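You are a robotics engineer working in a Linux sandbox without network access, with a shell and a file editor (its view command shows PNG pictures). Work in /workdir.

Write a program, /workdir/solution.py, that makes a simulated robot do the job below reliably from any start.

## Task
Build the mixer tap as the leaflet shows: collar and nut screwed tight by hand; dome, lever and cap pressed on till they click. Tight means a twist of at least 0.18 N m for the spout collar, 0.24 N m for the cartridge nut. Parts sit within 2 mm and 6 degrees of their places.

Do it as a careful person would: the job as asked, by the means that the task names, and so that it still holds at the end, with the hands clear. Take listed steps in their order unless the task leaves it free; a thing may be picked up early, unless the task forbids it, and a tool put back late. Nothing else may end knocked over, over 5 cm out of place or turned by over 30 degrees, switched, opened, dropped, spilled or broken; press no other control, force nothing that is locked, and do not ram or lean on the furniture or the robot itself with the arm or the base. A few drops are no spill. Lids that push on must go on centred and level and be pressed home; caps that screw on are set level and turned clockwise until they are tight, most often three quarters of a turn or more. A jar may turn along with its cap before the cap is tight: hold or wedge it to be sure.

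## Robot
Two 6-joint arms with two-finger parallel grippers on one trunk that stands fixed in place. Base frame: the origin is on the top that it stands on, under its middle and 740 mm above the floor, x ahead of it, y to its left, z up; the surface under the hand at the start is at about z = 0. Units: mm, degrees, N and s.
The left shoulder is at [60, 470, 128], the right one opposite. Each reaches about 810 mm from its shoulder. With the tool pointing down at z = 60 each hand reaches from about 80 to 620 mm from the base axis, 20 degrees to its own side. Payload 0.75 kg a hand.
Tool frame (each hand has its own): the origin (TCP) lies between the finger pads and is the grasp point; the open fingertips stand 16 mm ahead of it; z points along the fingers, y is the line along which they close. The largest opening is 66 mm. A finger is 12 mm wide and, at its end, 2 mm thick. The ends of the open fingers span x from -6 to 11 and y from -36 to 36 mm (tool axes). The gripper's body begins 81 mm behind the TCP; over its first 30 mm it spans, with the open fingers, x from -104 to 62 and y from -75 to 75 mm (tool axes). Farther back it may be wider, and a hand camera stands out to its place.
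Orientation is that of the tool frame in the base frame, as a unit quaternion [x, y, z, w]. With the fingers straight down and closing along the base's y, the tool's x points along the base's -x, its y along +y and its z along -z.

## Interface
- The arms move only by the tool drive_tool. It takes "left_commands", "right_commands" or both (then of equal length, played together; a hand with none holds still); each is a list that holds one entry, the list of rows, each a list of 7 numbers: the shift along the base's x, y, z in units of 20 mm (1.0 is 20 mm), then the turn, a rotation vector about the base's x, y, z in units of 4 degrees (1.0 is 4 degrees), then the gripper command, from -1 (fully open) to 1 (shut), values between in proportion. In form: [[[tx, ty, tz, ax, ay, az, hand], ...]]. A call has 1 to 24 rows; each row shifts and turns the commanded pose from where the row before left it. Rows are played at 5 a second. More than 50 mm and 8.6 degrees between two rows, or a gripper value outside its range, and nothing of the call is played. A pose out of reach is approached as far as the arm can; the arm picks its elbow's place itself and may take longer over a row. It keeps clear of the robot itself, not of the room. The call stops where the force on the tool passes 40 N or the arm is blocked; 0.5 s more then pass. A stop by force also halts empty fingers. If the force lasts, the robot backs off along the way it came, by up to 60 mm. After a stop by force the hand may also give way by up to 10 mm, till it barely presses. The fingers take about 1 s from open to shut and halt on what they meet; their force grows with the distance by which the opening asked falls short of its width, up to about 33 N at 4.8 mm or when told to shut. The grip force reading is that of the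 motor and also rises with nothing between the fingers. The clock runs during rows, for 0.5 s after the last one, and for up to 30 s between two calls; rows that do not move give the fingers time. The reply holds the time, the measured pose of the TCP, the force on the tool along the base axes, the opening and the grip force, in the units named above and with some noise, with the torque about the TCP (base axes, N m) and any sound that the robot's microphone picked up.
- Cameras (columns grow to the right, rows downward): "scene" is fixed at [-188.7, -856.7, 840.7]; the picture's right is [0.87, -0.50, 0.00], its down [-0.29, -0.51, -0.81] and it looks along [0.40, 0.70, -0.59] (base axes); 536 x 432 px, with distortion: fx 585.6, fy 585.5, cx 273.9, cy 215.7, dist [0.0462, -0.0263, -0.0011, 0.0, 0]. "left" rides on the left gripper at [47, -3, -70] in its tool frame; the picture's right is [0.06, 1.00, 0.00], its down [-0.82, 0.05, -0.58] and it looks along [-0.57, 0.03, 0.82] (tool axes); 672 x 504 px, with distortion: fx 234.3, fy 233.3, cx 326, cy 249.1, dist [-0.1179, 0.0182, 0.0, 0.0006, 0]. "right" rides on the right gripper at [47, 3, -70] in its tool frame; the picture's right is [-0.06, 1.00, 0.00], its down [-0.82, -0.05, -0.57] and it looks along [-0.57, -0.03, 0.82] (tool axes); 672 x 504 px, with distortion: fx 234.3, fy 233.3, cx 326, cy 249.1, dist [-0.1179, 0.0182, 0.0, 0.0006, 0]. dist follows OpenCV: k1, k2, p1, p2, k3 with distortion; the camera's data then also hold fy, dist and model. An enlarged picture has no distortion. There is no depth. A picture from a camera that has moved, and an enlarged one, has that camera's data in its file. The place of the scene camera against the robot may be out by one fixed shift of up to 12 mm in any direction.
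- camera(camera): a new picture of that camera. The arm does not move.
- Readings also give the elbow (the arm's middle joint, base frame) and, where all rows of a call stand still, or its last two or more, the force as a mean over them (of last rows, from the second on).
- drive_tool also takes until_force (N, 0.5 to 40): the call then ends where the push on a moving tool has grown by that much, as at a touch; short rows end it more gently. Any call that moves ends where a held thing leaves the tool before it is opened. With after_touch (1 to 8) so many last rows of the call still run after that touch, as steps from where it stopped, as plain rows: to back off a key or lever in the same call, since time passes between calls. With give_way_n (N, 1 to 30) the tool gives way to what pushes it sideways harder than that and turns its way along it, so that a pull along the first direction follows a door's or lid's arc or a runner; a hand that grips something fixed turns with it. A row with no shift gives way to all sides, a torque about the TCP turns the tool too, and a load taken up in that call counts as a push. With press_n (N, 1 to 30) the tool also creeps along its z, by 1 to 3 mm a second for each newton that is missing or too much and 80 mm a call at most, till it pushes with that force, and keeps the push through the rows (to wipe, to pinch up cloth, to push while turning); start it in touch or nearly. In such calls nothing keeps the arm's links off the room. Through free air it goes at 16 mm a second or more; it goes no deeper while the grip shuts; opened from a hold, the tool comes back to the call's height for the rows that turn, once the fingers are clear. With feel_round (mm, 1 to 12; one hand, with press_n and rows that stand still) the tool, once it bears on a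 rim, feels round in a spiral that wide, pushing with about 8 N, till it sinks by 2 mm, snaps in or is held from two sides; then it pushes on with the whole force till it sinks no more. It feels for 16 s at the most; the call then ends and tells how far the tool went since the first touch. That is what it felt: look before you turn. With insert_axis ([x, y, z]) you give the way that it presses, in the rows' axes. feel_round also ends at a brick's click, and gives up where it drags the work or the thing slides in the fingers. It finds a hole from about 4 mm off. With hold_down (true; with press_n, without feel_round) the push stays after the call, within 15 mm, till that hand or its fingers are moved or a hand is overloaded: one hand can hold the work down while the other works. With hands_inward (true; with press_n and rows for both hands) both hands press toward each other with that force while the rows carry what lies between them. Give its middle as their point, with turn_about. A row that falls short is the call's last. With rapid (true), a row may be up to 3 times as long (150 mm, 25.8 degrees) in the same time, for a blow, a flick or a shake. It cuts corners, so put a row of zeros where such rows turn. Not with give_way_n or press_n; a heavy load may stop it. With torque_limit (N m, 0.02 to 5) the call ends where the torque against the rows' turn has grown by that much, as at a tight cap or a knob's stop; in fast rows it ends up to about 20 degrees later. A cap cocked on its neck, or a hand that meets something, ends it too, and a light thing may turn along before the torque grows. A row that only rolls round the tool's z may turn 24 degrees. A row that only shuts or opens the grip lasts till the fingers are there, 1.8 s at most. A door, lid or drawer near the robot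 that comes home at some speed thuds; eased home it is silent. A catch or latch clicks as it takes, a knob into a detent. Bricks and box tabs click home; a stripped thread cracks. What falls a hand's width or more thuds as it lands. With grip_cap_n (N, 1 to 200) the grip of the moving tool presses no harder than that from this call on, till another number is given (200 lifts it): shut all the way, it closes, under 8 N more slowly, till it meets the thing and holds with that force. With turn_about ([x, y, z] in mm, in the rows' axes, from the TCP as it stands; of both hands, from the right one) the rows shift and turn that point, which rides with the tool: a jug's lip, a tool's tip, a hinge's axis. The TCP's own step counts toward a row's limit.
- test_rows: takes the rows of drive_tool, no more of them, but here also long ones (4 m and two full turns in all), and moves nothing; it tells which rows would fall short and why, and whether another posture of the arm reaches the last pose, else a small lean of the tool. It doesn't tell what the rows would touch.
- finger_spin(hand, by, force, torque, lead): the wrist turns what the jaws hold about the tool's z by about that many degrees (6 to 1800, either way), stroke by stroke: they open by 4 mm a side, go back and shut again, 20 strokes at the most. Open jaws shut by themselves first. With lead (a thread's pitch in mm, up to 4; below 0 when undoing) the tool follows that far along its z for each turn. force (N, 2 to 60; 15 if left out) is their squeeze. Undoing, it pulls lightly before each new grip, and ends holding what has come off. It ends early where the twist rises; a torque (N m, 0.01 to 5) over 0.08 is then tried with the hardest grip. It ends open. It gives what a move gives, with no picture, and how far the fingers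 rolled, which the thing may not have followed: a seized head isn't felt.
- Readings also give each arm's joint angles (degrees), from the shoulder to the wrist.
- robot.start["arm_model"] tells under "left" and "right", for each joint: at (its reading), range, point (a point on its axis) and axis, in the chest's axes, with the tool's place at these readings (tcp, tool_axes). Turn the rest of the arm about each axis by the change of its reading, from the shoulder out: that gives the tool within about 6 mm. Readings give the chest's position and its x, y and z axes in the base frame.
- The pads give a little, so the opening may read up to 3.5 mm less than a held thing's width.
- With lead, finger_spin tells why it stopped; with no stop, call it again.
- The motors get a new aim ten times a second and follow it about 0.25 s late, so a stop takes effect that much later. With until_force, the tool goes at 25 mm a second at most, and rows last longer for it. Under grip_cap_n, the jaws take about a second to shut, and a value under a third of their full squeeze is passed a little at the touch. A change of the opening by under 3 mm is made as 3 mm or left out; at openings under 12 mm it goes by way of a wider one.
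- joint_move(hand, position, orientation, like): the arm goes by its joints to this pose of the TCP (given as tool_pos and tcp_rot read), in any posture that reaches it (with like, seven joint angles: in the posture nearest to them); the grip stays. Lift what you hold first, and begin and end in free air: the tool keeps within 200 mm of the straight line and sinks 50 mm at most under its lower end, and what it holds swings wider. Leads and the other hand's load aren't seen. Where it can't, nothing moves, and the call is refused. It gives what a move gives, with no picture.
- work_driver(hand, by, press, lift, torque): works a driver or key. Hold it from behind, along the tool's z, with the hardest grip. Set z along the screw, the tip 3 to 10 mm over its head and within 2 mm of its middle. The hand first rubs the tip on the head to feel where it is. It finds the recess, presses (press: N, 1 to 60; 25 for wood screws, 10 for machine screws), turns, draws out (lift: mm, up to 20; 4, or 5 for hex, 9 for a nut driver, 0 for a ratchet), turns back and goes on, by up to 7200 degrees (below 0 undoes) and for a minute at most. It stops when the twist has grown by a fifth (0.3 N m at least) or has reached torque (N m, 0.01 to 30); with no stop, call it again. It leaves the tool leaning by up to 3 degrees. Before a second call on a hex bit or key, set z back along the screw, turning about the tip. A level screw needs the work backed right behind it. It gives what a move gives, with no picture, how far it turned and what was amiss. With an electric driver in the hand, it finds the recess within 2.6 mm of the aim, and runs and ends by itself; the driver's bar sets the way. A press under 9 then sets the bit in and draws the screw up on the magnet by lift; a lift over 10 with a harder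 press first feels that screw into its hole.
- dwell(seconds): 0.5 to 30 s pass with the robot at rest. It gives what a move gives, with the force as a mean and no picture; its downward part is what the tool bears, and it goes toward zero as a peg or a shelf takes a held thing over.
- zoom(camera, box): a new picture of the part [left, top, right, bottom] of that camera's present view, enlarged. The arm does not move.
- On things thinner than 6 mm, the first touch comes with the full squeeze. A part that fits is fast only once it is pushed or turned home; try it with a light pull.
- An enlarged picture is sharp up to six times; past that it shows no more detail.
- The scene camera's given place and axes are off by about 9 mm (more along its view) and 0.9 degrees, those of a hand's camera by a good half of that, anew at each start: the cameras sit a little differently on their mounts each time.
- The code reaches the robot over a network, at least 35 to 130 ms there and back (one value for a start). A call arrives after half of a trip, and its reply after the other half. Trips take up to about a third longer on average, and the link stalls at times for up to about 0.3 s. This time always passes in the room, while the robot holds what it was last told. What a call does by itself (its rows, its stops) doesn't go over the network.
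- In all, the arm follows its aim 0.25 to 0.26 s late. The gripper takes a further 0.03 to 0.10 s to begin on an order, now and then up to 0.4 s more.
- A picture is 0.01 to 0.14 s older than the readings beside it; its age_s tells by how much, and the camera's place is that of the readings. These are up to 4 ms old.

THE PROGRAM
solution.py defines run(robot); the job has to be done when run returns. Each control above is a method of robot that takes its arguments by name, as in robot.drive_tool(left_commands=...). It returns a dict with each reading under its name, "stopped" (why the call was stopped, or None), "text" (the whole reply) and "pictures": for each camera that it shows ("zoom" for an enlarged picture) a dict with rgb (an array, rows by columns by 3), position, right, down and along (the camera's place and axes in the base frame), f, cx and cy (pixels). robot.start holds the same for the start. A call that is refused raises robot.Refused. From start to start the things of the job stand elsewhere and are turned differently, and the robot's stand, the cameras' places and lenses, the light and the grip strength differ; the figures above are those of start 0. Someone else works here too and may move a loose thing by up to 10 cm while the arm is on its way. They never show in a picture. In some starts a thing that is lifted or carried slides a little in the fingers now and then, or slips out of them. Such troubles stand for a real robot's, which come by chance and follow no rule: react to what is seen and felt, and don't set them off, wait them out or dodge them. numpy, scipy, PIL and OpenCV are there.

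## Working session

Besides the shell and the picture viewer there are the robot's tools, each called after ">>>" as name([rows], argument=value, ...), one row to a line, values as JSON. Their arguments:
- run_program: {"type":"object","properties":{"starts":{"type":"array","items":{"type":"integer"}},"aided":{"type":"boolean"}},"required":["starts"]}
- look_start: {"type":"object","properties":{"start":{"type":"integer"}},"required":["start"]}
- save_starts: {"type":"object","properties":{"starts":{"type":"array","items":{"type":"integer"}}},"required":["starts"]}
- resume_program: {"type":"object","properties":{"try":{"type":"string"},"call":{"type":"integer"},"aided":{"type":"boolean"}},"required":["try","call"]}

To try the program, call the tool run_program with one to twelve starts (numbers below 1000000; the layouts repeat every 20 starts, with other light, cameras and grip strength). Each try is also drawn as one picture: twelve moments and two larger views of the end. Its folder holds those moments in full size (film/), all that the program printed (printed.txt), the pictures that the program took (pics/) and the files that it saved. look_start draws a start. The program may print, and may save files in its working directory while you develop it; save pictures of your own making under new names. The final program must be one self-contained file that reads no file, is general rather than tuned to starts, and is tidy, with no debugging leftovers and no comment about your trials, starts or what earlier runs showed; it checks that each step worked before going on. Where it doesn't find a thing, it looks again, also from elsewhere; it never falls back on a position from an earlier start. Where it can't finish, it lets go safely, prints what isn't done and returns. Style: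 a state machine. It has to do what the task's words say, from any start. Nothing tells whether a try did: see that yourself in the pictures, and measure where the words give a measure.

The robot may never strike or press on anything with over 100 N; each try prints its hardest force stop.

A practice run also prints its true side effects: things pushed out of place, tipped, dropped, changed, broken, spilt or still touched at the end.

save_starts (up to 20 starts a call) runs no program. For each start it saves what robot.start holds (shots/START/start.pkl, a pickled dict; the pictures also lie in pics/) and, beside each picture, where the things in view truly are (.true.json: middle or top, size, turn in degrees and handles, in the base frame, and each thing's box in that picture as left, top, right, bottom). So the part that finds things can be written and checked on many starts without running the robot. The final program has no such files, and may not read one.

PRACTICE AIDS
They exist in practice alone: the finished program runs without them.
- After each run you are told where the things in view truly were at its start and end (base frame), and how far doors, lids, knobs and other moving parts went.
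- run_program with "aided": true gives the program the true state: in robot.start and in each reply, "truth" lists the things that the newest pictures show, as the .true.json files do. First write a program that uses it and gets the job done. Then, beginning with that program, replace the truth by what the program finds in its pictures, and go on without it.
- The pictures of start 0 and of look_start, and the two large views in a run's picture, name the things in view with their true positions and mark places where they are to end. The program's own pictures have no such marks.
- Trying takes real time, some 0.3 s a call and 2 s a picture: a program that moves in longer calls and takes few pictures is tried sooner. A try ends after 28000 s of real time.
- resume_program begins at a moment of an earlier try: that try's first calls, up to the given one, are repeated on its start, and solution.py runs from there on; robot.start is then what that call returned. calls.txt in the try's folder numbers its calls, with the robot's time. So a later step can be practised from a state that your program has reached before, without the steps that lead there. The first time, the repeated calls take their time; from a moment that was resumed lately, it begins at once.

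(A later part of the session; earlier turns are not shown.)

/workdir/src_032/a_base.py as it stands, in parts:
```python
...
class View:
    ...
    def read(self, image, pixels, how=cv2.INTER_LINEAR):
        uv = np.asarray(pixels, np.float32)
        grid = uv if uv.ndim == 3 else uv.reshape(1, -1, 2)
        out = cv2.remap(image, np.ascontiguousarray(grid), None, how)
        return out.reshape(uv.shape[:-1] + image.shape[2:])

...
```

```bash
cd /workdir && grep -n "STATE" runs/032_start118/log.txt | awk '{print $1,$2,$3,$4,$5,$6,$7}' | sed -n '45,200p' | tr '\n' ';' | cut -c1-2500; echo; awk '/STATE grasp lever/{f=1} f' runs/032_start118/log.txt | grep -v "miss\|^   #" | head -70 | cut -c1-200
```

```text
401:STATE inspect nut right call 466 t;405:STATE choose nut right call 470 t;406:STATE examine dome right call 470 t;409:STATE grasp dome right call 472 t;418:STATE bring dome right call 482 t;423:STATE insert dome right call 486 t;438:STATE fasten dome right call 500 t;439:STATE press dome right call 500 t;446:STATE inspect dome right call 511 t;450:STATE choose dome right call 515 t;451:STATE examine lever right call 515 t;454:STATE grasp lever right call 518 t;463:STATE bring lever right call 530 t;468:STATE insert lever right call 535 t;481:STATE recover lever right call 547 t;484:STATE bring lever right call 550 t;486:STATE lay_down lever right call 550 t;492:STATE examine lever right call 559 t;495:STATE grasp lever right call 562 t;504:STATE bring lever right call 575 t;509:STATE insert lever right call 580 t;521:STATE recover lever right call 591 t;524:STATE bring lever right call 594 t;529:STATE insert lever right call 598 t;544:STATE recover lever right call 612 t;547:STATE bring lever right call 615 t;552:STATE insert lever right call 619 t;564:STATE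 recover lever right call 630 t;567:STATE bring lever right call 633 t;572:STATE insert lever right call 637 t;586:STATE recover lever right call 650 t;589:STATE bring lever right call 653 t;594:STATE insert lever right call 657 t;608:STATE recover lever right call 670 t;611:STATE bring lever right call 673 t;616:STATE insert lever right call 677 t;629:STATE recover lever right call 691 t;632:STATE bring lever right call 694 t;637:STATE insert lever right call 698 t;650:STATE recover lever right call 712 t;653:STATE bring lever right call 715 t;658:STATE insert lever right call 719 t;678:STATE recover lever right call 744 t;681:STATE bring lever right call 747 t;686:STATE insert lever right call 751 t;701:STATE recover lever right call 765 t;704:STATE bring lever right call 768 t;709:STATE insert lever right call 772 t;719:STATE recover lever right call 781 t;722:STATE bring lever right call 784 t;727:STATE insert lever right call 788 t;740:STATE recover lever right call 802 t;743:STATE give_up lever right call 805 t;

STATE grasp lever right call 518 t 1082.2 real 3847
   plan right yaw 44 lean 23 pad [-0.  0. 14.]
   refit lever 0.57 405 [ 0.4   0.04 -0.26 -0.33 -0.17  0.46]
   at part [ 0.38 -0.09 -0.08  0.3   0.45  0.39] [ 0.1 -0.1  2.2]
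   refit lever 0.53 276 [ 0.23  0.79 -0.53  0.7   1.56  6.37]
   part [ 119.01 -265.42   43.75] tilt 2.4 yaw 7.1 truth d [0.7 0.3 2.4] tilt 1 yaw 8.0 open 37.2
STATE bring lever right call 530 t 1103.5 real 3906
   setting 1.5 0
   tap moved [ 0.13 -0.25] 0.02 tilt [ 0.17 -0.09] dz -0.08
   refit lever 0.56 275 [ 0.12  0.26 -0.15  0.15 -0.08  0.67]
   part [  0.6    2.28 214.8 ] tilt 0.2 yaw 0.4 truth d [-1.   0.3  1.8] tilt 1 yaw 0.0 open 37.1
STATE insert lever right call 535 t 1116.6 real 3953
   hover [  0.09  -0.46 203.79] [3.3 6.7 1.8]
        sink [  0.13  -0.25 199.45] 0.3 [3.5 7.1 1.3]
        sink [  0.26  -0.2  198.48] 2.3 [5.5 8.8 2.8]
        sink [  0.03  -0.25 198.5 ] 5.4 [4.1 7.4 4. ]
        sink [  0.14  -0.24 198.47] 8.3 [3.9 6.9 5.1]
        wiggle [ -2.12  -2.3  199.77] [0.8 2.4 2.7]
        wiggle [ -2.3   -1.04 199.66] [1.  4.1 6.1]
   refit lever 0.55 279 [ 0.18 -0.23  0.23  0.64 -1.78  1.06]
   part [ -2.12  -1.27 199.88] tilt 2.7 yaw 0.7 truth d [-1.5  0.3  1.4] tilt 2 yaw 1.0 open 37.0
SETBACK lever insert it has caught at the rim
STATE recover lever right call 547 t 1132.8 real 4033
   refit lever 0.55 279 [ 0.42  0.32  0.37  0.15 -0.16 -0.08]
   part [  1.16   0.99 213.9 ] tilt 2.9 yaw 0.4 truth d [-1.7 -0.2  1.6] tilt 2 yaw 0.0 open 37.0
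STATE bring lever right call 550 t 1136.6 real 4056
   setting inf 0
STATE lay_down lever right call 550 t 1136.6 real 4056
   place [  40.   -320.     13.26] [-0.06 -0.04  1.  ] [0.9  0.42 0.07]
   refit lever 0.54 291 [ 0.3   0.27 -1.1   2.74 -2.4   1.4 ]
   part [  41.23 -320.04   33.21] tilt 7.3 yaw 25.7 truth d [ 0.9 -0.4  1.6] tilt 7 yaw 26.0 open 37.0
        sink [  39.3  -319.36   14.8 ] 1.5 [-1.3 -0.8 -0.6]
        sink [  40.94 -318.66   12.21] 1.9 [-1.4 -0.5 -0.5]
STATE examine lever right call 559 t 1165.1 real 4127
   examined 0.55 392 [ -2.29  -1.74   5.32   6.9  -15.52   0.53]
   part [  38.66 -320.4    17.53] tilt 20.8 yaw 25.8 truth d [0.8 1.3 1. ] tilt 22 yaw 25.0 open 65.9
STATE grasp lever right call 562 t 1167.7 real 4139
   plan right yaw 147 lean 38 pad [ 0. -0. 14.]
   refit lever 0.58 370 [-0.57  0.35  0.12  0.08 -0.26  0.51]
   at part [ 0.69 -0.37 -0.55 -0.17  0.01  0.16] [0.6 0.1 1.9]
   refit lever 0.51 215 [-2.72  0.31  1.45 -6.79  0.44 -2.54]
   part [  35.14 -319.61   54.54] tilt 18.6 yaw 25.6 truth d [ 0.9  4.4 -2.4] tilt 22 yaw 17.0 open 38.2
STATE bring lever right call 575 t 1195.0 real 4197
   setting 1.6 0
   slab not made out
   refit lever 0.53 214 [ 0.16 -0.13 -0.1  -1.33 -0.79  0.28]
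   part [  0.94   1.79 210.53] tilt 1.7 yaw -0.2 truth d [-0.3  4.8 -2.5] tilt 5 yaw -7.0 open 38.2
STATE insert lever right call 580 t 1208.5 real 4229
   hover [ -0.35  -1.61 202.86] [6.  3.8 0.1]
        sink [ -1.3   -1.74 202.18] 3.5 [5.2 4.7 1.1]
        sink [ -0.91  -1.29 202.09] 7.2 [4.1 3.  1.9]
        sink [ -0.83  -1.31 202.11] 11.1 [4.3 1.9 3.8]
        wiggle [ -5.46  -1.53 202.79] [-3.3 -3.4 -3.1]
        wiggle [ -5.49  -2.31 202.36] [-2.7 -1.4 -2.2]
   refit lever 0.55 206 [-0.32  0.83  1.12  0.79 -2.38  0.42]
   part [ -5.8   -1.48 203.48] tilt 3.6 yaw 0.0 truth d [ 0.4  5.2 -3.6] tilt 7 yaw -7.0 open 37.1
SETBACK lever insert it has caught at the rim
STATE recover lever right call 591 t 1223.3 real 4271
   refit lever 0.54 207 [ 0.49 -0.46  0.36  0.55 -0.94  0.56]
   part [  1.75   0.52 214.57] tilt 4.9 yaw 0.4 truth d [ 1.1  5.8 -2.8] tilt 7 yaw -7.0 open 37.1
STATE bring lever right call 594 t 1226.7 real 4281
   setting 1.6 0
   slab not made out
   refit lever 0.55 207 [-0.24  0.45 -0.21 -0.08  0.39 -0.06]
   part [  1.36   1.12 214.63] tilt 0.1 yaw -0.5 truth d [ 1.   5.8 -3.2] tilt 5 yaw -8.0 open 37.1
STATE insert lever right call 598 t 1229.8 real 4294
   hover [ -1.09   0.06 202.18] [ 3.8  3.9 -0.9]
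        sink [ -1.06   0.34 201.63] 3.3 [ 3.5  3.2 -1.5]
        sink [ -2.31   1.43 200.24] 5.5 [5.  4.4 2.6]
        sink [ -2.4    1.28 200.17] 8.4 [3.7 4.  2.1]
```

```bash
cd /workdir && cat > t38.py <<'EOF'
"""dev: all insert attempts of a part: state before, sink trace, outcome"""
import sys,glob,re
name=sys.argv[1]
for d in sorted(sum([glob.glob(f'runs/{r}_start*') for r in sys.argv[2:]],[])):
    L=open(d+'/log.txt').read().split('\n'); n=0
    for i,l in enumerate(L):
        if l.startswith('STATE insert '+name):
            n+=1
            if n>4: continue
            j=next(k for k in range(i+1,len(L)) if L[k].startswith('STATE') or k==len(L)-1)
            pre=next(L[k] for k in range(i,0,-1) if L[k].startswith('   part')); plan=next(L[k] for k in range(i,0,-1) if L[k].startswith('   plan')).split()
            num=lambda s:[float(x) for x in re.findall(r'-?\d+\.?\d*',s)]
            p=num(pre); tr=[]
            for x in L[i:j]:
                if 'hover' in x: v=num(x); tr.append(f'H({v[0]:.1f},{v[1]:.1f},{v[2]:.1f})'); f0=v[5]
                if '  sink' in x and len(tr)<7: v=num(x); tr.append(f'({v[0]:.1f},{v[1]:.1f},{v[2]:.1f}|{v[6]-f0:.0f})')
                if 'wiggle' in x: v=num(x); tr.append(f'W({v[0]:.1f},{v[1]:.1f},{v[2]:.1f})')
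                if x.startswith('   part'): break
            ok='FAIL' if any('SETBACK' in x for x in L[i:j]) else 'ok  '
            print(d[5:8],d[-3:],ok,plan[1][0],plan[3],plan[5],f'err({p[5]:.1f},{p[6]:.1f},{p[7]:.1f}) yaw{p[4]:.0f}/{p[9]:.0f} tilt{p[3]:.0f}/{p[8]:.0f}',' '.join(tr))
EOF
python t38.py lever 031 032
```

```text
031 100 ok   r 35 24 err(-1.2,0.4,1.8) yaw0/0 tilt0/1 H(0.5,-0.6,202.1) (0.4,-0.3,198.1|-0) (0.1,-0.1,194.2|-1)
031 102 FAIL r 10 34 err(-1.0,-0.1,2.4) yaw-0/-1 tilt1/2 H(0.2,-0.3,202.9) (1.0,-0.5,197.2|3) (1.1,-0.6,197.2|2) (1.2,-0.5,197.1|3) (1.2,-0.6,197.1|5)
031 102 FAIL r 10 34 err(-1.4,-0.5,2.2) yaw0/0 tilt0/2 H(-1.3,-1.0,202.5) (-2.0,-1.7,200.1|1) (-0.8,-1.8,199.6|-0) (-0.1,-1.0,198.9|4)
031 102 FAIL r 10 34 err(-1.3,-0.6,2.4) yaw0/0 tilt0/2 H(-0.5,-0.3,202.7) (0.0,-0.3,199.7|1) (1.3,-0.4,198.0|0) (1.6,-0.3,197.8|1) (1.8,-0.3,197.8|3)
031 102 FAIL r 10 34 err(-1.3,-1.1,2.5) yaw0/1 tilt0/2 
031 107 ok   r 23 29 err(0.1,1.2,1.1) yaw0/0 tilt0/1 H(-0.1,-1.1,203.3) (0.1,-0.5,199.5|0) (0.0,-0.7,197.1|-0) (-0.0,-0.9,193.8|-0)
031 108 ok   r 38 28 err(-1.2,0.6,1.0) yaw0/-1 tilt0/1 H(0.0,-0.1,201.9) (-0.6,-0.9,198.8|1) (-0.0,-0.6,197.5|-1) (-0.2,-0.5,194.0|0)
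031 110 FAIL r 40 28 err(-1.0,0.6,2.1) yaw2/1 tilt0/1 H(-0.8,-0.8,203.1) (-0.9,-0.9,198.8|2) (0.2,-1.1,197.8|1) (0.1,-1.0,197.8|1) (0.4,-0.9,197.6|4)
031 110 FAIL r 40 28 err(-0.9,0.2,1.1) yaw0/0 tilt1/1 H(-0.4,-1.2,203.0) (-0.3,-1.0,199.1|1) (0.1,-0.9,198.6|1) (0.2,-0.8,198.3|3)
031 110 ok   r 40 28 err(-1.1,0.1,1.5) yaw0/0 tilt0/1 H(-0.7,-0.1,203.0) (-0.7,0.0,199.1|0) (0.5,-0.7,197.6|1) (0.6,-0.6,197.6|3) (0.8,-0.4,192.8|1)
031 111 ok   r -39 33 err(0.9,-0.3,0.3) yaw-2/-6 tilt1/2 H(0.3,-0.4,202.6) (-0.4,0.3,199.6|0) (-2.1,1.9,195.8|-0) (-1.9,1.6,191.7|2)
031 112 FAIL r 40 23 err(-1.4,0.6,1.3) yaw0/0 tilt0/1 H(-0.4,0.2,203.8) (-0.6,-0.4,199.1|-2) (-0.1,-0.4,198.4|-1) (-0.1,-0.3,198.4|1) (0.0,-0.2,198.3|3)
031 112 FAIL r 40 23 err(-1.6,0.3,1.9) yaw0/-1 tilt0/1 H(-0.9,-0.3,202.8) (-0.8,-0.9,199.1|1) (-0.4,-0.7,198.6|1) (-0.2,-0.5,198.2|2) (-0.2,-0.5,198.1|3)
031 112 ok   r 40 23 err(-0.2,0.4,1.3) yaw-0/-1 tilt0/1 H(-0.9,-0.1,202.8) (-0.2,-0.5,201.2|2) (-0.2,-0.3,195.8|2) (-0.4,-0.1,192.5|2)
031 113 FAIL r 44 23 err(-1.5,0.7,0.7) yaw4/3 tilt3/3 H(-0.4,-0.9,203.3) (-0.6,-1.3,199.1|-1) (0.1,-1.0,198.1|1) (0.3,-1.1,197.9|1) (0.3,-1.1,197.8|2) (0.3,-1.1,197.8|4)
031 113 FAIL r 44 23 err(-0.3,1.0,1.2) yaw-0/-1 tilt0/1 H(-0.3,-0.9,203.4) (-0.2,-0.5,200.6|-1) (0.1,-1.0,199.5|1) (0.1,-1.0,199.4|0) (0.2,-0.7,199.2|3) (0.2,-0.8,199.2|3) (0.4,-0.5,199.0|4)
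031 113 ok   r 44 23 err(-0.9,0.7,1.1) yaw-0/-1 tilt0/1 H(0.3,0.1,203.5) (-0.1,-0.3,199.7|1) (0.5,-0.6,198.8|2) (0.4,-0.6,198.9|2) (0.8,-0.3,197.1|1) (0.8,-0.4,191.8|1)
031 119 ok   r 27 19 err(-0.4,1.0,1.8) yaw0/0 tilt0/1 H(-0.4,-0.8,203.3) (-0.3,-0.8,198.9|-0) (0.0,-0.7,198.5|1) (0.4,-0.5,195.9|0) (0.4,-0.7,192.9|1)
032 101 ok   r 39 28 err(-0.7,0.5,1.9) yaw1/0 tilt0/1 H(-1.1,0.4,203.0) (0.0,-0.0,198.9|1) (-0.0,-0.4,194.3|-0)
032 103 ok   r 27 18 err(-0.8,0.5,1.5) yaw0/-1 tilt1/1 H(-0.3,-0.1,203.2) (0.2,-1.0,196.2|1) (0.4,-0.8,194.7|1)
032 104 ok   r 26 29 err(-1.6,0.6,1.7) yaw0/-1 tilt0/0 H(-0.6,-0.8,203.1) (-0.5,-0.2,198.5|1) (0.2,-0.6,197.0|1) (-0.1,-0.7,193.8|1)
032 105 ok   r 31 19 err(-0.9,0.2,1.2) yaw-0/-1 tilt0/1 H(-0.2,-0.4,203.6) (-0.1,-0.1,198.0|2) (-0.1,-0.5,195.3|1)
032 106 FAIL r 39 29 err(-0.4,0.4,1.6) yaw1/1 tilt1/1 H(-1.0,-0.5,202.1) (-1.4,-0.4,199.4|1) (-0.7,-0.1,198.8|3) (-0.1,-0.5,198.3|2) (0.0,-0.7,198.0|4) W(-0.6,-1.1,198.4) W(-4.0,-0.4,200.0)
032 106 ok   r 39 29 err(-0.7,0.2,1.6) yaw0/0 tilt1/1 H(-0.2,-1.7,202.2) (-0.1,-1.4,201.1|1) (-0.3,-1.0,198.3|1) (-0.2,-0.9,198.1|3) (-0.3,-0.5,196.3|1) (-0.2,-0.7,195.3|1)
032 109 FAIL r 24 29 err(-2.1,-0.3,1.5) yaw0/0 tilt1/2 H(-1.3,-0.0,203.5) (-1.4,-0.6,200.4|-0) (-0.3,-0.9,199.7|-0) (0.6,-0.3,198.6|2) (0.7,-0.2,198.6|3) (0.7,-0.4,198.5|5) W(-0.7,-1.3,199.0) W(-0.2,-1.0,198.5)
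032 109 FAIL r 24 29 err(-1.2,0.5,1.0) yaw0/-1 tilt0/1 H(-0.7,-1.2,203.5) (-1.1,-1.3,199.2|1) (-0.6,-0.9,198.5|1) (-0.6,-0.8,198.4|2) (-0.6,-0.8,198.3|4) W(-3.8,-2.1,199.9) W(-3.0,-1.7,200.2)
032 109 ok   r 24 29 err(-1.5,0.1,1.1) yaw0/0 tilt0/1 H(-0.2,-0.7,203.2) (-0.5,-1.0,199.3|-0) (-0.1,-0.2,198.3|-1) (-0.2,-0.1,195.3|-1)
032 114 ok   r 39 29 err(-1.3,0.0,1.9) yaw1/1 tilt0/1 H(-0.2,-0.0,202.9) (-0.4,-0.3,199.0|-0) (0.4,-0.8,198.2|0) (0.7,-0.7,198.1|1) (0.4,-0.5,193.9|0)
032 116 FAIL r 26 29 err(-1.6,0.7,1.9) yaw1/0 tilt1/2 
032 116 ok   r 26 29 err(-1.0,0.9,1.8) yaw0/0 tilt1/1 H(-0.4,-1.6,201.8) (0.2,-0.7,200.4|2) (0.3,-0.8,196.4|2) (0.3,-0.7,193.9|2)
032 117 ok   r 23 18 err(-1.4,0.7,2.0) yaw-0/-1 tilt0/1 H(-0.1,-0.8,201.8) (0.2,-0.6,197.8|1) (-0.0,-0.4,194.8|2)
032 118 FAIL r 44 23 err(-1.0,0.3,1.8) yaw0/0 tilt0/1 H(0.1,-0.5,203.8) (0.1,-0.2,199.4|-0) (0.3,-0.2,198.5|1) (0.0,-0.2,198.5|2) (0.1,-0.2,198.5|3) W(-2.1,-2.3,199.8) W(-2.3,-1.0,199.7)
032 118 FAIL r 147 38 err(-0.3,4.8,-2.5) yaw-0/-7 tilt2/5 H(-0.3,-1.6,202.9) (-1.3,-1.7,202.2|1) (-0.9,-1.3,202.1|2) (-0.8,-1.3,202.1|4) W(-5.5,-1.5,202.8) W(-5.5,-2.3,202.4)
032 118 FAIL r 147 38 err(1.0,5.8,-3.2) yaw-0/-8 tilt0/5 H(-1.1,0.1,202.2) (-1.1,0.3,201.6|-1) (-2.3,1.4,200.2|4) (-2.4,1.3,200.2|3) (-2.3,1.3,200.2|5) W(-3.5,-0.0,201.5) W(-2.5,-1.8,202.1)
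032 118 FAIL r 147 38 err(0.9,5.8,-2.8) yaw-0/-7 tilt0/5 H(-0.5,-0.4,203.7) (-0.6,0.3,201.9|1) (-2.2,1.1,200.1|2) (-2.2,1.0,200.2|3) W(-3.9,-2.7,204.0) W(-3.1,-2.8,203.3)
032 128 ok   r 36 29 err(-0.7,-0.7,1.8) yaw0/0 tilt0/1 H(0.1,-1.1,203.3) (-0.1,-1.0,199.6|0) (-0.0,-0.5,198.5|0) (0.0,-0.0,198.0|1) (-0.1,0.3,193.7|0)
```

```bash
cd /workdir && python t38.py cap 031 032; awk '/STATE bring cartridge/{f=1} /STATE choose cartridge/{f=0} f' runs/032_start118/log.txt | grep -v "miss\|^   #" | cut -c1-170 | head -40
```

```text
031 100 ok   r 76 20 err(-0.1,0.7,0.8) yaw-14/-15 tilt0/0 H(-0.2,-0.2,216.9) (0.1,0.2,213.5|-1) (-0.3,-0.4,211.6|0) (-0.1,0.0,210.8|4)
031 102 ok   r 100 25 err(-0.5,-0.4,0.2) yaw-42/-43 tilt1/1 H(-0.7,-1.0,216.9) (0.3,-1.4,214.0|1) (0.4,-1.1,213.8|2) (0.3,-0.7,213.6|1) (-0.2,-0.8,211.2|4) (-0.1,-0.7,211.1|5)
031 107 ok   r -20 30 err(0.6,0.8,0.2) yaw59/51 tilt1/2 H(-0.6,-0.4,216.0) (-0.6,-0.5,213.3|1) (-0.5,-0.2,211.6|1) (-0.4,-0.1,211.4|2) (-0.4,-0.1,211.4|3) (-0.5,-0.2,211.4|5)
031 108 FAIL r -8 25 err(1.0,0.9,-0.4) yaw64/66 tilt1/1 H(-0.7,-0.3,215.3) (-0.3,0.5,215.4|1) (-0.2,0.5,215.4|3) (-0.4,-0.1,215.2|3)
031 108 FAIL r -8 25 err(0.1,0.4,-0.2) yaw64/66 tilt1/1 
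031 108 FAIL r -8 25 err(-0.1,0.8,0.4) yaw64/67 tilt0/0 H(0.5,-0.8,216.8) (-0.8,-1.3,214.0|1) (-0.8,-0.3,214.3|1) (-0.6,-0.3,214.2|3)
031 108 ok   r -8 25 err(-0.1,0.2,0.4) yaw64/66 tilt0/1 H(0.4,-1.1,217.1) (0.4,-0.9,214.7|-0) (-0.4,-0.9,213.8|0) (-0.6,-1.3,211.5|0) (-0.7,-1.2,211.5|3) (-0.6,-1.1,211.5|3) (-0.7,-1.3,211.4|5)
031 110 ok   r -6 25 err(-0.9,-0.6,0.2) yaw64/64 tilt1/0 H(-0.1,-0.5,216.9) (0.1,-0.3,212.9|0) (-0.1,-0.4,211.1|-1) (-0.2,-0.6,211.0|1)
031 111 ok   r -12 25 err(-0.8,0.8,0.3) yaw54/55 tilt0/0 H(0.0,-0.8,216.8) (0.3,-0.3,214.5|0) (0.4,-0.1,214.1|3) (-0.3,-1.5,212.1|0) (0.1,-0.9,211.1|4) (0.2,-0.9,211.1|6)
031 112 ok   r 97 25 err(-0.2,0.4,0.4) yaw-40/-41 tilt1/0 H(-1.1,-0.1,216.6) (-0.2,-0.6,211.1|-0) (0.1,-0.1,211.0|1)
031 113 ok   r 105 30 err(0.8,1.2,-1.0) yaw-61/-60 tilt1/1 H(-0.1,-1.0,216.6) (-0.4,-1.7,214.4|1) (-0.7,-0.9,213.2|-0) (-0.7,-1.2,212.6|3) (-0.6,-1.1,212.6|2) (-0.7,-1.1,212.6|4)
031 119 ok   r 48 15 err(-0.7,-0.1,0.1) yaw6/6 tilt0/0 H(-1.3,-0.4,215.4) (-1.1,-0.2,214.1|-2) (-0.5,-0.0,213.6|0) (-0.3,-0.7,211.2|2) (-0.4,-0.7,211.2|2) (-0.3,-0.3,211.1|4)
032 101 ok   r 91 25 err(0.3,0.8,0.3) yaw-34/-34 tilt1/1 H(-0.3,0.2,217.6) (-0.2,0.0,213.9|3) (-0.1,-0.2,213.7|5) (-0.4,-0.5,211.8|0) (-0.2,-0.3,211.6|9)
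032 103 ok   r 47 15 err(-0.1,0.7,0.7) yaw10/10 tilt0/0 H(-0.1,-0.3,215.8) (-0.3,-1.1,211.6|-1) (-0.0,-0.7,211.2|1) (0.2,-0.6,211.1|5)
032 104 ok   r -13 25 err(-0.2,-0.3,4.0) yaw68/158 tilt0/179 H(-0.8,-0.2,217.6) (-0.9,-0.5,211.7|-1) (-0.7,-0.5,211.2|-0) (-0.7,-0.4,211.3|2) (-0.8,-0.5,211.3|3)
032 105 ok   r 50 15 err(-0.8,0.2,-0.5) yaw4/5 tilt0/1 H(-1.1,0.3,216.6) (-0.3,-0.5,213.5|-1) (-0.5,-0.7,211.8|1) (-0.3,-0.5,211.8|2) (-0.5,-0.7,211.8|4)
032 106 ok   r -18 25 err(0.2,-0.1,0.2) yaw75/76 tilt0/0 H(0.6,-0.8,217.3) (0.1,-1.0,213.8|1) (-0.6,-0.9,211.5|0) (-0.5,-0.8,211.5|2) (-0.5,-0.8,211.5|3) (-0.5,-0.9,211.4|4)
032 109 ok   r -18 25 err(-0.3,-0.1,0.5) yaw74/73 tilt2/2 H(0.2,-1.2,217.6) (0.2,-0.8,213.7|-0) (-0.1,-0.5,213.4|2) (-0.3,-0.5,210.9|1)
032 114 ok   r -10 25 err(-0.2,0.5,-0.1) yaw67/67 tilt1/1 H(0.1,-0.8,217.3) (-0.1,-0.8,214.6|-0) (-0.2,-0.7,214.4|1) (-0.4,-0.6,214.3|2) (-0.4,-0.5,214.2|2) (-0.3,-0.2,214.2|4) W(-0.4,-0.4,214.3) W(-0.3,-0.2,214.1)
032 116 ok   r 94 25 err(-0.1,0.6,0.7) yaw-36/-36 tilt1/1 H(-1.2,0.1,216.7) (-0.6,0.3,214.1|2) (-0.1,0.3,213.9|3) (0.0,0.1,213.6|6) W(-0.5,-1.0,211.1) (-0.1,-0.4,211.0|5)
032 117 ok   r 33 15 err(-1.0,1.3,-0.5) yaw6/5 tilt0/1 H(-1.3,0.3,215.9) (-1.0,0.3,215.5|4) (-0.3,-1.6,212.4|0) (-0.0,-1.2,212.1|6)
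032 128 ok   r -10 25 err(0.8,-0.3,0.6) yaw65/65 tilt0/0 H(-0.7,-0.5,216.5) (-1.1,0.1,214.8|-1) (-1.3,-0.3,213.4|-0) (-1.2,-0.3,213.3|1) (-1.1,-0.2,211.1|1) (-1.1,-0.3,211.1|2) (-1.0,-0.2,211.1|5)
STATE bring cartridge right call 303 t 689.9 real 2658
   setting 1.9 176
   slab not made out
   refit cartridge 0.68 121 [ 0.21 -0.05 -0.33 -0.56  0.15 -0.  ]
    key 0 0.521 next 0.023
   part [  0.44   0.97 176.12] tilt 0.8 yaw 175.7 truth d [-0.4  0.4  0.4] tilt 1 yaw 176.0 open 22.6
STATE insert cartridge right call 307 t 698.1 real 2686
   hover [ -0.58  -0.52 161.67] [3.4 4.1 1.7]
        sink [ -0.42  -0.9  157.6 ] 0.3 [4.3 4.4 0.9]
        sink [ -0.04  -0.19 156.91] 2.6 [2.8 5.2 1.7]
        sink [  0.06  -0.01 156.95] 5.6 [5.2 6.1 3.8]
        sink [ -0.2   -0.36 155.09] 6.8 [2.7 5.  1. ]
        sink [ -0.23  -0.44 151.76] 6.4 [4.7 5.5 1.8]
   refit cartridge 0.63 96 [ 0.48  0.28 -0.23  0.86 -0.56  0.  ]
    key 0 0.519 next 0.022
   part [  0.25  -0.16 151.53] tilt 2.0 yaw 175.5 truth d [-0.2  0.4 -0. ] tilt 1 yaw 176.0 open 22.6
        sink [ -0.92  -1.84 206.09] 2.6 [0.8 2.4 1.1]
        sink [ -0.53  -1.76 200.09] 4.6 [0.7 2.2 0.9]
        sink [ -0.38  -1.05 195.92] 8.4 [-1.1 -1.4  1. ]
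        sink [  0.05  -0.61 188.4 ] 8.9 [-1.2 -1.2  2.5]
        sink [ -0.02  -0.18 181.47] 7.9 [0.4 0.  1.5]
        sink [ -0.15  -0.13 179.38] 8.8 [ 0.4 -0.4  1.2]
        sink [  0.1    0.36 177.69] 10.1 [-0.7 -2.   7.4]
        sink [  0.17   0.45 177.59] 13.0 [-2.9 -4.1  8.7]
   down [  1.72   2.92 117.66] 2.8 [-2.9 -4.1  8.7]
STATE inspect cartridge right call 327 t 725.6 real 2776
   tap moved [-0.45 -0.68] -0.03 tilt [ 0.23 -0.16] dz -0.11
    key 264 0.565 next 0.03
   on tap cartridge 0.61 48 [  0.02  -0.32   3.38  -0.09  -0.32 -95.99]
   part [  0.02  -0.32 117.38] tilt 0.3 yaw 174.0 truth d [0.2 1.1 0.1] tilt 0 yaw 175.0 open 65.5
STATE fasten cartridge right call 331 t 730.0 real 2786
STATE key cartridge right call 331 t 730.0 real 2786
   tap moved [0.35 0.38] 0.01 tilt [ 0.05 -0.02] dz -0.09
   tap moved [-0.14  0.01] 0.01 tilt [ 0.09 -0.02] dz -0.2
   regrip -46 [-0.15 -2.01 -1.49] bias [-0.2  -1.4  -1.04] home [-1.91 -4.92]
   regrip -46 [-0.16 -2.22 -1.44] bias [-0.2  -1.4  -1.04] home [-1.91 -4.92]
   regrip -46 [ 0.5  -0.93  5.25] bias [-0.2  -1.4  -1.04] home [-1.91 -4.92]
   closed [ -0.21  -1.01 172.9 ] [-0.6 -1.6 -0.3] 22.6
   turned 91.7 wound -92 [  0.27   0.27 172.56] F [-6.  -6.6  0.5] M [ 0.01 -0.04 -0.03]
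   tap moved [ 0.11 -0.28] -0.13 tilt [-0.05  0.11] dz -0.21
```

```bash
cd /workdir && cat src/i_search.py src/g_shape.py
```

```text
# ---------------------------------------------------------------- searching the table

LEAFLET_LEAN = 36.0


def directions(step, widest):
    """Unit vectors about step degrees apart that lean from z by no more than widest."""
    return [rot(tilt * along(turn)) @ Z for tilt in np.arange(0, widest + 1e-6, step)
            for turn in np.linspace(0, 360, max(1, round(360 * np.sin(np.radians(tilt)) / step)), endpoint=False)]


def warmth(view, pixels):
    """How much redder than the grey slab the picture is: wood has about 0.4."""
    tones = view.read(view.tones, pixels)
    return tones[..., 0] - tones[..., 2] - view.arm.white


def unhidden(eye, points, screens):
    samples = points[..., None, :] + (eye - points)[..., None, :] * np.linspace(0.0, 0.9, 22)[:, None]
    return np.all([solid.distance(samples).min(-1) > 0 for solid in screens], 0)


def swung(shape, T, views):
    """A part turned about its own axis so that its bar lies on a grey band, and how clear that band is."""
    bar = shape.extras[0]
    line = carry(bar.T, np.outer(np.linspace(-0.7, 0.7, 12), bar.half[1] * Z if bar.is_round else bar.half[0] * X))
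    poses, merits = [T @ pose(R=rot(angle * Z)) for angle in range(0, 360, 2)], np.zeros(180)
    points = np.array([carry(P, line) for P in poses])
    for view in views:
        aside = 17 * unit(np.cross(points[:, -1:] - points[:, :1], points - view.eye))
        left, middle, right = (warmth(view, view.pixels(points + side * aside)) for side in (-1, 0, 1))
        merits += (np.clip(np.minimum(left, right) - middle, -0.1, 0.3) * view.shows(view.pixels(points))).mean(1)
    merits = gaussian_filter1d(merits / max(1, len(views)), 1.5, mode="wrap")
    return merits.max(), poses[merits.argmax()]


def keyed(T, view):
    """The cartridge turned about its own axis so that its red dot lies toward its -x, if either dot shows."""
    shoulder = np.array([[r * along(angle) + 39 * Z for r in (13.7, 14.7, 15.7)] for angle in range(0, 360, 2)])
    pixels, rays = view.pixels(carry(T, shoulder)), unit(carry(inverse(T), view.eye) - shoulder)
    hidden = CARTRIDGE.contains(shoulder[..., None, :] + rays[..., None, :] * np.linspace(1, 60, 40)[:, None]).any(-1)
    shown = (view.shows(pixels) & ~hidden).all(1)
    red, green, blue = gaussian_filter1d(view.read(view.tones, pixels).mean(1), 2, 0, mode="wrap").T
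    merits = np.zeros(180)
    for tint, half_turns in ((blue - green, 0), ((red - green) / 3, 1)):
        spot = np.where(shown, tint - np.maximum(np.roll(tint, 9), np.roll(tint, -9)), 0)
        merits += np.roll(np.maximum(spot, 0), 90 * half_turns)
    say('    key', 2 * merits.argmax(), round(merits.max(), 3), 'next', round(np.roll(merits, -merits.argmax())[10:-10].max(), 3))
    return T @ pose(R=rot(2 * merits.argmax() * Z)) if merits.max() > 0.07 else T


def find_leaflet(views):
    """The room that the leaflet's stand takes up, found by the straight foot of its grey face; None if it isn't seen."""
    grid = level_grid(BOARD_HALF[0], 380, -480, 480, 0, 2.0)
    pixels = [view.pixels(grid) for view in views]
    shown = np.array([view.shows(where) for view, where in zip(views, pixels)])
    grey = (np.array([np.abs(warmth(view, where)) < 0.2 for view, where in zip(views, pixels)]) & shown).sum(0)
    grey = cv2.morphologyEx(np.uint8(grey > 0.5 * shown.sum(0)), cv2.MORPH_CLOSE, np.ones((3, 3)))
    count, labels, stats, _ = cv2.connectedComponentsWithStats(cv2.morphologyEx(grey, cv2.MORPH_OPEN, np.ones((21, 21))))
    if count < 2:
        return None
    face = labels == 1 + stats[1:, cv2.CC_STAT_AREA].argmax()
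    columns = np.flatnonzero(face.any(0))
    foot = grid[face.argmax(0)[columns], columns]
    slope, offset = theilslopes(foot[:, 0], foot[:, 1])[:2]
    ends = foot[np.abs(foot[:, 0] - slope * foot[:, 1] - offset) < 8][[0, -1], 1]
    place = np.array([offset + slope * ends.mean() - 2, ends.mean(), 0])
    half = (ends[1] - ends[0]) / 2 * np.hypot(1, slope) + 4
    stand = pose(place, rot(-np.degrees(np.arctan(slope)) * Z) @ rot(LEAFLET_LEAN * Y))
    return box([0, -half, -20], [150, half, 335]).placed(stand)


class Search:
    """Pictures laid flat on the table, in which the parts' outlines are looked for tile by tile."""

    CELL, TILE, LEVEL, RIM = 1.5, 30, 24.0, 60

    def __init__(self, views, board, screens):
        self.views, self.screens = views, screens
        self.grid = level_grid(-360, 405, -540, 540, self.LEVEL, self.CELL)
        self.ground = np.float32(BOARD_TOP * (board.distance(self.grid * [1, 1, 0.25]) < 0))
        self.fields, warmths, self.worths = (np.array(column) for column in zip(*map(self._lay_flat, views)))
        best = np.argsort(-self.worths, 0)[:3]
        self.warmth = np.median(np.take_along_axis(warmths * (self.worths > 0), best, 0), 0)
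        spots = slice(self.RIM + self.TILE // 2, -self.RIM, self.TILE)
        self.tiles = [(middle, self.views_of(middle)) for middle in self.grid[spots, spots].reshape(-1, 3)]

    def _lay_flat(self, view):
        """For each cell: its edge (strength and doubled angle) and its greyness, its warmth, and its worth."""
        pixels = view.pixels(self.grid)
        tones, shown, warm = view.read(view.tones, pixels), view.shows(pixels), warmth(view, pixels)
        rough, down, across = self.grid[::5, ::5], *np.gradient(pixels[::5, ::5], axis=(0, 1))
        worth = np.sqrt(np.abs(down[..., 0] * across[..., 1] - down[..., 1] * across[..., 0]))
        worth *= unit(view.eye - rough)[..., 2] * unhidden(view.eye, rough, self.screens + view.screens)
        worth = cv2.resize(worth.astype(np.float32), shown.shape[::-1]) * shown
        fine, broad = (cv2.Sobel(image, -1, 0, 1) / 8 + 1j * cv2.Sobel(image, -1, 1, 0) / 8
                       for image in (tones, blur(tones, 2.0)))
        sharp = np.maximum(np.linalg.norm(fine, axis=-1) - np.linalg.norm(broad, axis=-1), 0)
        doubled = np.square(fine).sum(-1)
        edge = doubled / (np.abs(doubled) + 1e-9) * sharp / (sharp + 0.02) * (worth > 0)
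        layers = blur(edge.real, 0.7) + 1j * blur(edge.imag, 0.7), -np.where(worth > 0, np.clip(warm, 0, 0.55), 0.45)
        return np.array(layers, np.complex64), warm, worth

    def _windows(self, points, span):
        """The first cells of the squares of that many cells that have these points in their middles."""
        cells = np.round((points[..., :2] - self.grid[0, 0, :2]) / self.CELL).astype(int) - span // 2
        return np.moveaxis(np.clip(cells, 0, np.array(self.grid.shape[:2]) - span), -1, 0)

    def _round(self, maps, place):
        i, j = self._windows(place, 48)
        return maps[..., i:i + 48:3, j:j + 48:3]

    def views_of(self, place, most=3):
        """The numbers of the pictures that show a place best, from different sides."""
        worths = self._round(self.worths, place).reshape(len(self.views), -1)
        worths = worths.mean(1) * (worths > 0).mean(1) ** 4
        chosen = []
        while len(chosen) < most and worths.max() > 0.5:
            chosen.append(worths.argmax())
            worths = worths * [min(1, between(view.eye - place, self.views[chosen[-1]].eye - place) / 15)
                               for view in self.views]
        return chosen

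    def _slide(self, part, T, index, span):
        """How well an outline and a grey top agree with one picture, for each shift over a square."""
        eye, shape = self.views[index].eye, part.shape.turned
        points, normals = shape.sketch(carry(inverse(T), eye))
        normals, greyness = normals @ T[:3, :3].T, (part.tint == "grey" and T[2, 2] > 0.7) / len(shape.face)
        weights = np.r_[np.exp(-2j * np.arctan2(normals[:, 1], normals[:, 0])) / len(points),
                        np.repeat([greyness, -greyness], len(shape.face))]
        layers = 1 * (np.arange(len(weights)) >= len(points))
        points = carry(T, np.vstack([points, shape.face, shape.halo]))
        i, j = self._windows(eye + (points - eye) * ((self.LEVEL - eye[2]) / (points[:, 2:] - eye[2])), span)
        windows = sliding_window_view(self.fields[index], (span, span), (1, 2))[layers, i, j]
        return np.tensordot(weights.astype(np.complex64), windows, 1).real

    def _in_tile(self, part, middle, chosen, axes):
        """The best score of a part's turned body in one tile, and its pose; it should rest on something."""
        best, margin, lifts, shape = (-1.0, None), 10, np.arange(-12.0, 15, 2.0), part.shape
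        for axis in axes:
            R = upright_to(axis)
            T = pose(middle * [1, 1, 0] - R @ shape.core, R)
            T = raised(T, BOARD_TOP - carry(T, shape.hull)[:, 2].min())
            feet = carry(T, shape.hull)
            feet = feet[feet[:, 2] < 2 * BOARD_TOP]
            ground = sliding_window_view(self.ground, (self.TILE, self.TILE))[tuple(self._windows(feet, self.TILE))]
            afloat = lifts[:, None, None] - (ground - feet[:, 2, None, None]).max(0)
            afloat = np.minimum(np.abs(afloat), np.abs(afloat - part.stand * (axis[2] > 0.99) * (ground.min(0) > 0)))
            total = -0.03 * np.clip(afloat - 1, 0, 8) - 0.002 * min(25, between(axis, Z))
            for index in chosen:
                ray = carry(T, shape.core) - self.views[index].eye
                cells = np.clip(np.round(np.outer(lifts, ray[:2] / -ray[2]) / self.CELL), -margin, margin).astype(int)
                slid = sliding_window_view(self._slide(part, T, index, self.TILE + 2 * margin), total.shape[1:])
                total += slid[cells[:, 0] + margin, cells[:, 1] + margin] / len(chosen)
            if total.max() > best[0]:
                k, *cell = np.unravel_index(total.argmax(), total.shape)
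                best = total.max(), shifted(T, np.r_[(np.array(cell) - self.TILE // 2) * self.CELL, lifts[k]])
        return best

    def find(self, part, taken, widest):
        """The best score and pose for a part that leans by up to widest, clear of the solids that are taken."""
        tinted = {"blue": self.warmth < -0.4, "brass": self.warmth > 0.75}.get(part.tint, self.ground > -1)
        tiles = [tile for tile in self.tiles if len(tile[1]) > 1 and self._round(tinted, tile[0]).mean() > 0.03]
        for step, most in ((45, 16), (12.5, 5)):
            found = [(*self._in_tile(part, *tile, directions(step, widest)), tile) for tile in tiles]
            found = [one for one in found if clearance(carry(one[1], part.shape.core), taken) > 0.5 * part.shape.radius]
            found = sorted(found, key=lambda one: -one[0])[:most]
            tiles = [tile for _, _, tile in found]
        found = [(score, T) for score, T, _ in found]
        if part.has_bar:
            swings = [swung(part.shape, T, [self.views[k] for k in self.views_of(T[:3, 3], 4)]) for _, T in found]
            found = [(score + 2 * merit - 0.3, T) for (score, _), (merit, T) in zip(found, swings)]
        say('    runners', part.name, [(round(float(a), 2), U[:3, 3].round().tolist()) for a, U in sorted(found, key=lambda one: -one[0])[:3]])
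        return max(found, key=lambda one: one[0], default=(0.0, None))


OVERVIEW = [(160, 110, -25, 32), (120, 260, 0, 22), (-100, 230, 0, 8), (20, 290, -70, 5), (-130, 200, -90, 5)]
LEAST_SCORES = {CARTRIDGE: 0.2, NUT: 0.33, CAP: 0.5, SPOUT: 0.3, RING: 0.5, DOME: 0.45, COLLAR: 0.35, LEVER: 0.3}


def overview(rig, swing):
    """Pictures of the whole table from above things that may be anywhere; swing turns the viewpoints."""
    rig.solids["unseen"] = [box([-260, -480, 0], [190, 480, 110])]
    if "leaflet" not in rig.solids:
        rig.solids["unseen"].append(box([190, -480, 0], [600, 480, 290]))
    views = []
    try:
        for arm in sorted(rig.arms, key=is_parked):
            side = np.sign(arm.shoulder[1])
            park(arm.other)
            for x, y, yaw, lean in OVERVIEW:
                for distance in (320, 360):
                    T = arm.facing(np.array([x, side * y, BOARD_TOP]), distance, side * (yaw + swing), lean, aside=5)
                    q = arm.posture(T)
                    if q is not None and arm.route(q) is not None:
                        arm.travel(q, rest=4)
                        views.append(arm.picture())
                        break
    finally:
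        del rig.solids["unseen"]
    return views


def find_parts(rig, views, fallen, ruled_out):
    """Looks for the leaflet's stand, the cartridge's nest and every loose part.

    The part that is named as fallen may lie any way up, and is not within the solids that are ruled out.
    """
    leaflet = find_leaflet(views)
    if leaflet is not None:
        rig.solids["leaflet"] = [leaflet]
    if "leaflet" not in rig.solids:
        raise Setback("the leaflet's stand was not found")
    taken = rig.tap_solids()
    search = Search(views, rig.solids["board"][0], taken + rig.solids["leaflet"])
    for shape, least in LEAST_SCORES.items():
        for part in rig.parts:
            if part.shape is shape and not part.mounted:
                widest = 180 if part is fallen else 100 if shape is CARTRIDGE else 25
                score, T = search.find(part, taken + (ruled_out if part is fallen else []), widest)
                rig.note(part, T if score > least else None)
                taken = taken + rig.solids[part.name]
    if "nest" not in rig.solids:
        score, T = search.find(Part("nest", NEST, (0, 0, 0, 0), [(0, 0, 0)], tint="wood"), taken, 0)
        nested = [part.T for part in rig.parts if part.shape is CARTRIDGE and part.T is not None and tilt(part.T) < 7]
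        for T in [T] if score > 0.4 else nested:
            rig.solids["nest"] = [box([-26, -26, 0], [26, 26, 24]).placed(pose(T[:3, 3] * [1, 1, 0]))]


# ---------------------------------------------------------------- fitting a part's edges to pictures

class Shape:
    """The edges of a part: a turned body (its section as radius, height) and rods or bars on it."""

    def __init__(self, section, extras=(), skip=()):
        self.section, self.extras = np.array(section, float), list(extras)
        runs = np.roll(self.section, -1, 0) - self.section
        bends = np.array([between(np.r_[a, 0], np.r_[b, 0]) for a, b in zip(np.roll(runs, 1, 0), runs)])
        self.circles = [(r, z) for (r, z), bend in zip(self.section, bends) if bend > 30 and r > 1 and (r, z) not in skip]
        self.walls = [(a + share * run, unit([run[1], -run[0]])) for a, run in zip(self.section, runs) if run[1] > 0
                      for share in (np.arange(int(size(run) / 2.5) + 1) + 0.5) / (int(size(run) / 2.5) + 1)]
        self.radius, self.low, self.high = self.section[:, 0].max(), self.section[:, 1].min(), self.section[:, 1].max()
        body = np.zeros((int(10 * (self.high - self.low)) + 21, int(10 * self.radius) + 21), np.uint8)
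        outline = np.round((self.section - [0, self.low]) * 10 + 10).astype(np.int32)
        self.body = cv2.erode(cv2.fillPoly(body, [outline], 1), np.ones((3, 3)))
        self.solids = [drum(self.radius, self.low, self.high)] + self.extras
        self.skin = np.vstack([solid.skin(10.0) for solid in self.solids])
        self.middle = (self.skin.min(0) + self.skin.max(0)) / 2
        self.core = (self.low + self.high) / 2 * Z
        self.hull = np.array([r * along(angle) + z * Z for r, z in self.section for angle in range(0, 360, 20)])
        top = self.section[self.section[:, 1] == self.high, 0]
        self.face, self.halo = (np.array([r * along(angle) + self.high * Z for angle in range(0, 360, 20)])
                                for r in (max(top.mean(), top.max() - 3), self.radius + 4))
        self.pivot = (self.high if self.high < 30 else self.core[2]) * Z
        self.turned = Shape(section, skip=skip) if extras else self
        self.sketches = {}

    def stepped(self, T, step):
        """A pose after a small shift and turn along the part's own axes."""
        return T @ shifted(turned(np.eye(4), step[3:], self.pivot), step[:3])

    def contains(self, points):
        row = np.clip((points[..., 2] - self.low) * 10 + 10.5, 0, self.body.shape[0] - 1).astype(int)
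        column = np.clip(np.hypot(points[..., 0], points[..., 1]) * 10 + 10.5, 12, self.body.shape[1] - 1).astype(int)
        return np.any([self.body[row, column] > 0] + [extra.distance(points) < -0.3 for extra in self.extras], 0)

    def edges(self, eye):
        """Points on the edges that show from an eye in the part's own frame, and their normals."""
        points, runs = [], []
        for r, z in self.circles:
            angles = np.radians(np.linspace(0, 360, int(2 * r) + 8, endpoint=False))
            points.append(np.c_[r * np.cos(angles), r * np.sin(angles), np.full_like(angles, z)])
            runs.append(np.c_[-np.sin(angles), np.cos(angles), 0 * angles])
        for (r, z), (out, up) in self.walls:
            cosine = (r - up * (eye[2] - z) / out) / (size(eye[:2]) + 1e-9)
            for angle in np.degrees(np.arccos(cosine)) * np.array([-1, 1]) if abs(cosine) < 1 else ():
                way = along(heading(eye) + angle)
                points.append([r * way + z * Z])
                runs.append([np.cross(out * way + up * Z, eye - r * way - z * Z)])
        for extra in self.extras:
            for a, b in extra.lines(eye):
                shares = np.linspace(0.04, 0.96, int(size(b - a) / 3) + 2)
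                points.append(a + np.outer(shares, b - a))
                runs.append(np.tile(b - a, (len(shares), 1)))
        points, runs = np.vstack(points), np.vstack(runs)
        rays = unit(eye - points)
        shown = ~self.contains(points[:, None] + rays[:, None] * np.geomspace(0.4, 90, 44)[:, None]).any(1)
        return points[shown], unit(np.cross(runs, rays))[shown]

    def sketch(self, eye):
        """Fewer and rougher edges of a turned body, which are kept for eyes at the same angle to it."""
        angle = 3 * round(between(eye - self.core, Z) / 3)
        if angle not in self.sketches:
            points, normals = self.edges(self.core + 350 * rot(angle * Y) @ Z)
            some = np.linspace(0, len(points) - 1, min(90, len(points))).astype(int)
            self.sketches[angle] = points[some], normals[some]
        R = rot(heading(eye) * Z)
        return [vectors @ R.T for vectors in self.sketches[angle]]


def visible_edges(shape, T, view, screens):
    """The part's edges that neither the fingers nor other solids hide from a view."""
    points, normals = shape.edges(carry(inverse(T), view.eye))
    points, normals = carry(T, points), normals @ T[:3, :3].T
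    shown = view.shows(view.pixels(points))
    if screens:
        samples = points[:, None] + unit(view.eye - points)[:, None] * np.geomspace(2, 120, 24)[:, None]
        for solid in screens:
            shown &= solid.distance(samples).min(1) > 0
    return points[shown], normals[shown]


def edge_strength(view, points, normals, offsets):
    """How sharp an edge the picture has at each offset along the normals, from 0 to 1."""
    runs = unit(np.cross(normals, view.eye - points))
    pixel = size(view.eye - points.mean(0)) / view.f[0]
    step = offsets[1] - offsets[0]
    extra = int(np.ceil(4 * pixel / step)) + 1
    line = points[:, None] + normals[:, None] * (offsets[0] + step * np.arange(-extra, len(offsets) + extra))[:, None]
    colours = sum(view.read(view.tones, view.pixels(line + runs[:, None] * s)) for s in (-0.8, -0.27, 0.27, 0.8)) / 4
    fine, broad = (gaussian_filter1d(colours, max(0.5, width * pixel / step), 1, order=1) for width in (0.7, 2.0))
    sharp = np.maximum(np.linalg.norm(fine, axis=-1) - np.linalg.norm(broad, axis=-1), 0)[:, extra:-extra] * pixel / step
    return sharp / (sharp + 0.012)


class Evidence:
    """The edges that pictures have near those of a part in a supposed pose."""

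    def __init__(self, shape, views, T, span, screens):
        self.step = max(0.08, span / 50)
        self.offsets = np.arange(-span, span, self.step)
        found = [(view, *visible_edges(shape, T, view, screens)) for view in views]
        found = [(points, normals, edge_strength(view, points, normals, self.offsets))
                 for view, points, normals in found if len(points) > 5]
        self.count = sum(len(points) for points, _, _ in found)
        if found:
            points, normals, self.strength = (np.vstack(column) for column in zip(*found))
            points, normals = carry(inverse(T), points) - shape.pivot, normals @ T[:3, :3]
            self.slopes = np.c_[normals, np.radians(np.cross(points, normals))]

    def _look_up(self, table, steps):
        cells = np.round((steps @ self.slopes.T - self.offsets[0]) / self.step).astype(int)
        return table[np.arange(self.count), np.clip(cells, 0, len(self.offsets) - 1)]

    def draw_in(self, steps, widths, before, spread):
        """Lets each of many small changes of the pose settle on the nearest edges."""
        squares = (self.slopes[:, :, None] * self.slopes[:, None]).reshape(-1, 36)
        for width in widths:
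            mass, moment = (gaussian_filter1d(self.strength * factor, width / self.step, 1, mode="constant") * 2.5 * width
                            for factor in (1, self.offsets))
            aims, weights = moment / (mass + 1e-9), mass / (mass + 0.08) / (3 * width) ** 2
            for _ in range(3):
                weight = self._look_up(weights, steps)
                pull = (weight * self._look_up(aims, steps)) @ self.slopes - before / spread ** 2
                steps = np.linalg.solve((weight @ squares).reshape(-1, 6, 6) + np.diag(spread ** -2), pull[..., None])[..., 0]
        return steps

    def scores(self, steps):
        near = maximum_filter1d(self.strength, 2 * round(0.3 / self.step) + 1, 1)
        return self._look_up(near, steps).mean(1) - near.mean() / 2


class Fit:
    """The pose near a guess at which a part's edges agree best with the pictures.

    spread tells how far off the guess may be along each of its own axes (mm) and about it (degrees).
    """

    def __init__(self, shape, views, guess, spread=(2, 2, 2, 3, 3, 3), screens=()):
        self.T, self.score, self.count = guess, 0.0, 0
        spread = np.array(spread, float)
        reach = spread[:3].max() + np.radians(spread[3:].max()) * shape.radius / 2
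        evidence = Evidence(shape, views, guess, 2.5 * reach + 1.5, screens)
        if not evidence.count:
            return
        chance, steps, best = np.random.default_rng(0), np.zeros((1, 6)), -np.inf
        for scatter, width in ((1.1, max(0.6, reach / 4)), (0.7, 0.7), (0.6, 0.5), (0.4, 0.5)):
            tries = steps[chance.integers(len(steps), size=160)] + chance.normal(size=(160, 6)) * spread * scatter
            steps = evidence.draw_in(np.vstack([steps, tries]), np.geomspace(width, 0.35, 3), np.zeros(6), 2 * spread)
            merits, kept = evidence.scores(steps) - 0.004 * np.square(steps / spread).sum(1), []
            for _ in range(6):
                kept.append(steps[merits.argmax()])
                merits[np.abs((steps - kept[-1]) @ evidence.slopes.T).mean(1) < 0.3] = -np.inf
            steps = np.array(kept)
        for total in steps[:3]:
            T = shape.stepped(guess, total)
            for widths in ((0.6, 0.45, 0.35), (0.3, 0.25)):
                close = Evidence(shape, views, T, 3.0, screens)
                if not close.count:
                    break
                step = close.draw_in(np.zeros((1, 6)), widths, total, 2 * spread)
                T, total, score = shape.stepped(T, step[0]), total + step[0], float(close.scores(step)[0])
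            else:
                merit = score - 0.004 * np.square(total / spread).sum()
                if merit > best:
                    self.T, self.score, self.count, best = T, score, close.count, merit


def pinpoint(shape, views, guess, screens):
    """The fit from a rough guess, whose lean may be well off."""
    fits = []
    for axis in directions(18, 18):
        T = shape.stepped(guess, np.r_[0, 0, 0, rotvec(upright_to(axis))])
        fits.append(Fit(shape.turned, views, T, (2.5, 2.5, 2.5, 6, 6, 0.01), screens))
        if fits[-1].score > 0.55:
            break
    return Fit(shape.turned, views, max(fits, key=lambda fit: fit.score).T, (1, 1, 1.5, 3, 3, 0.01), screens)
```

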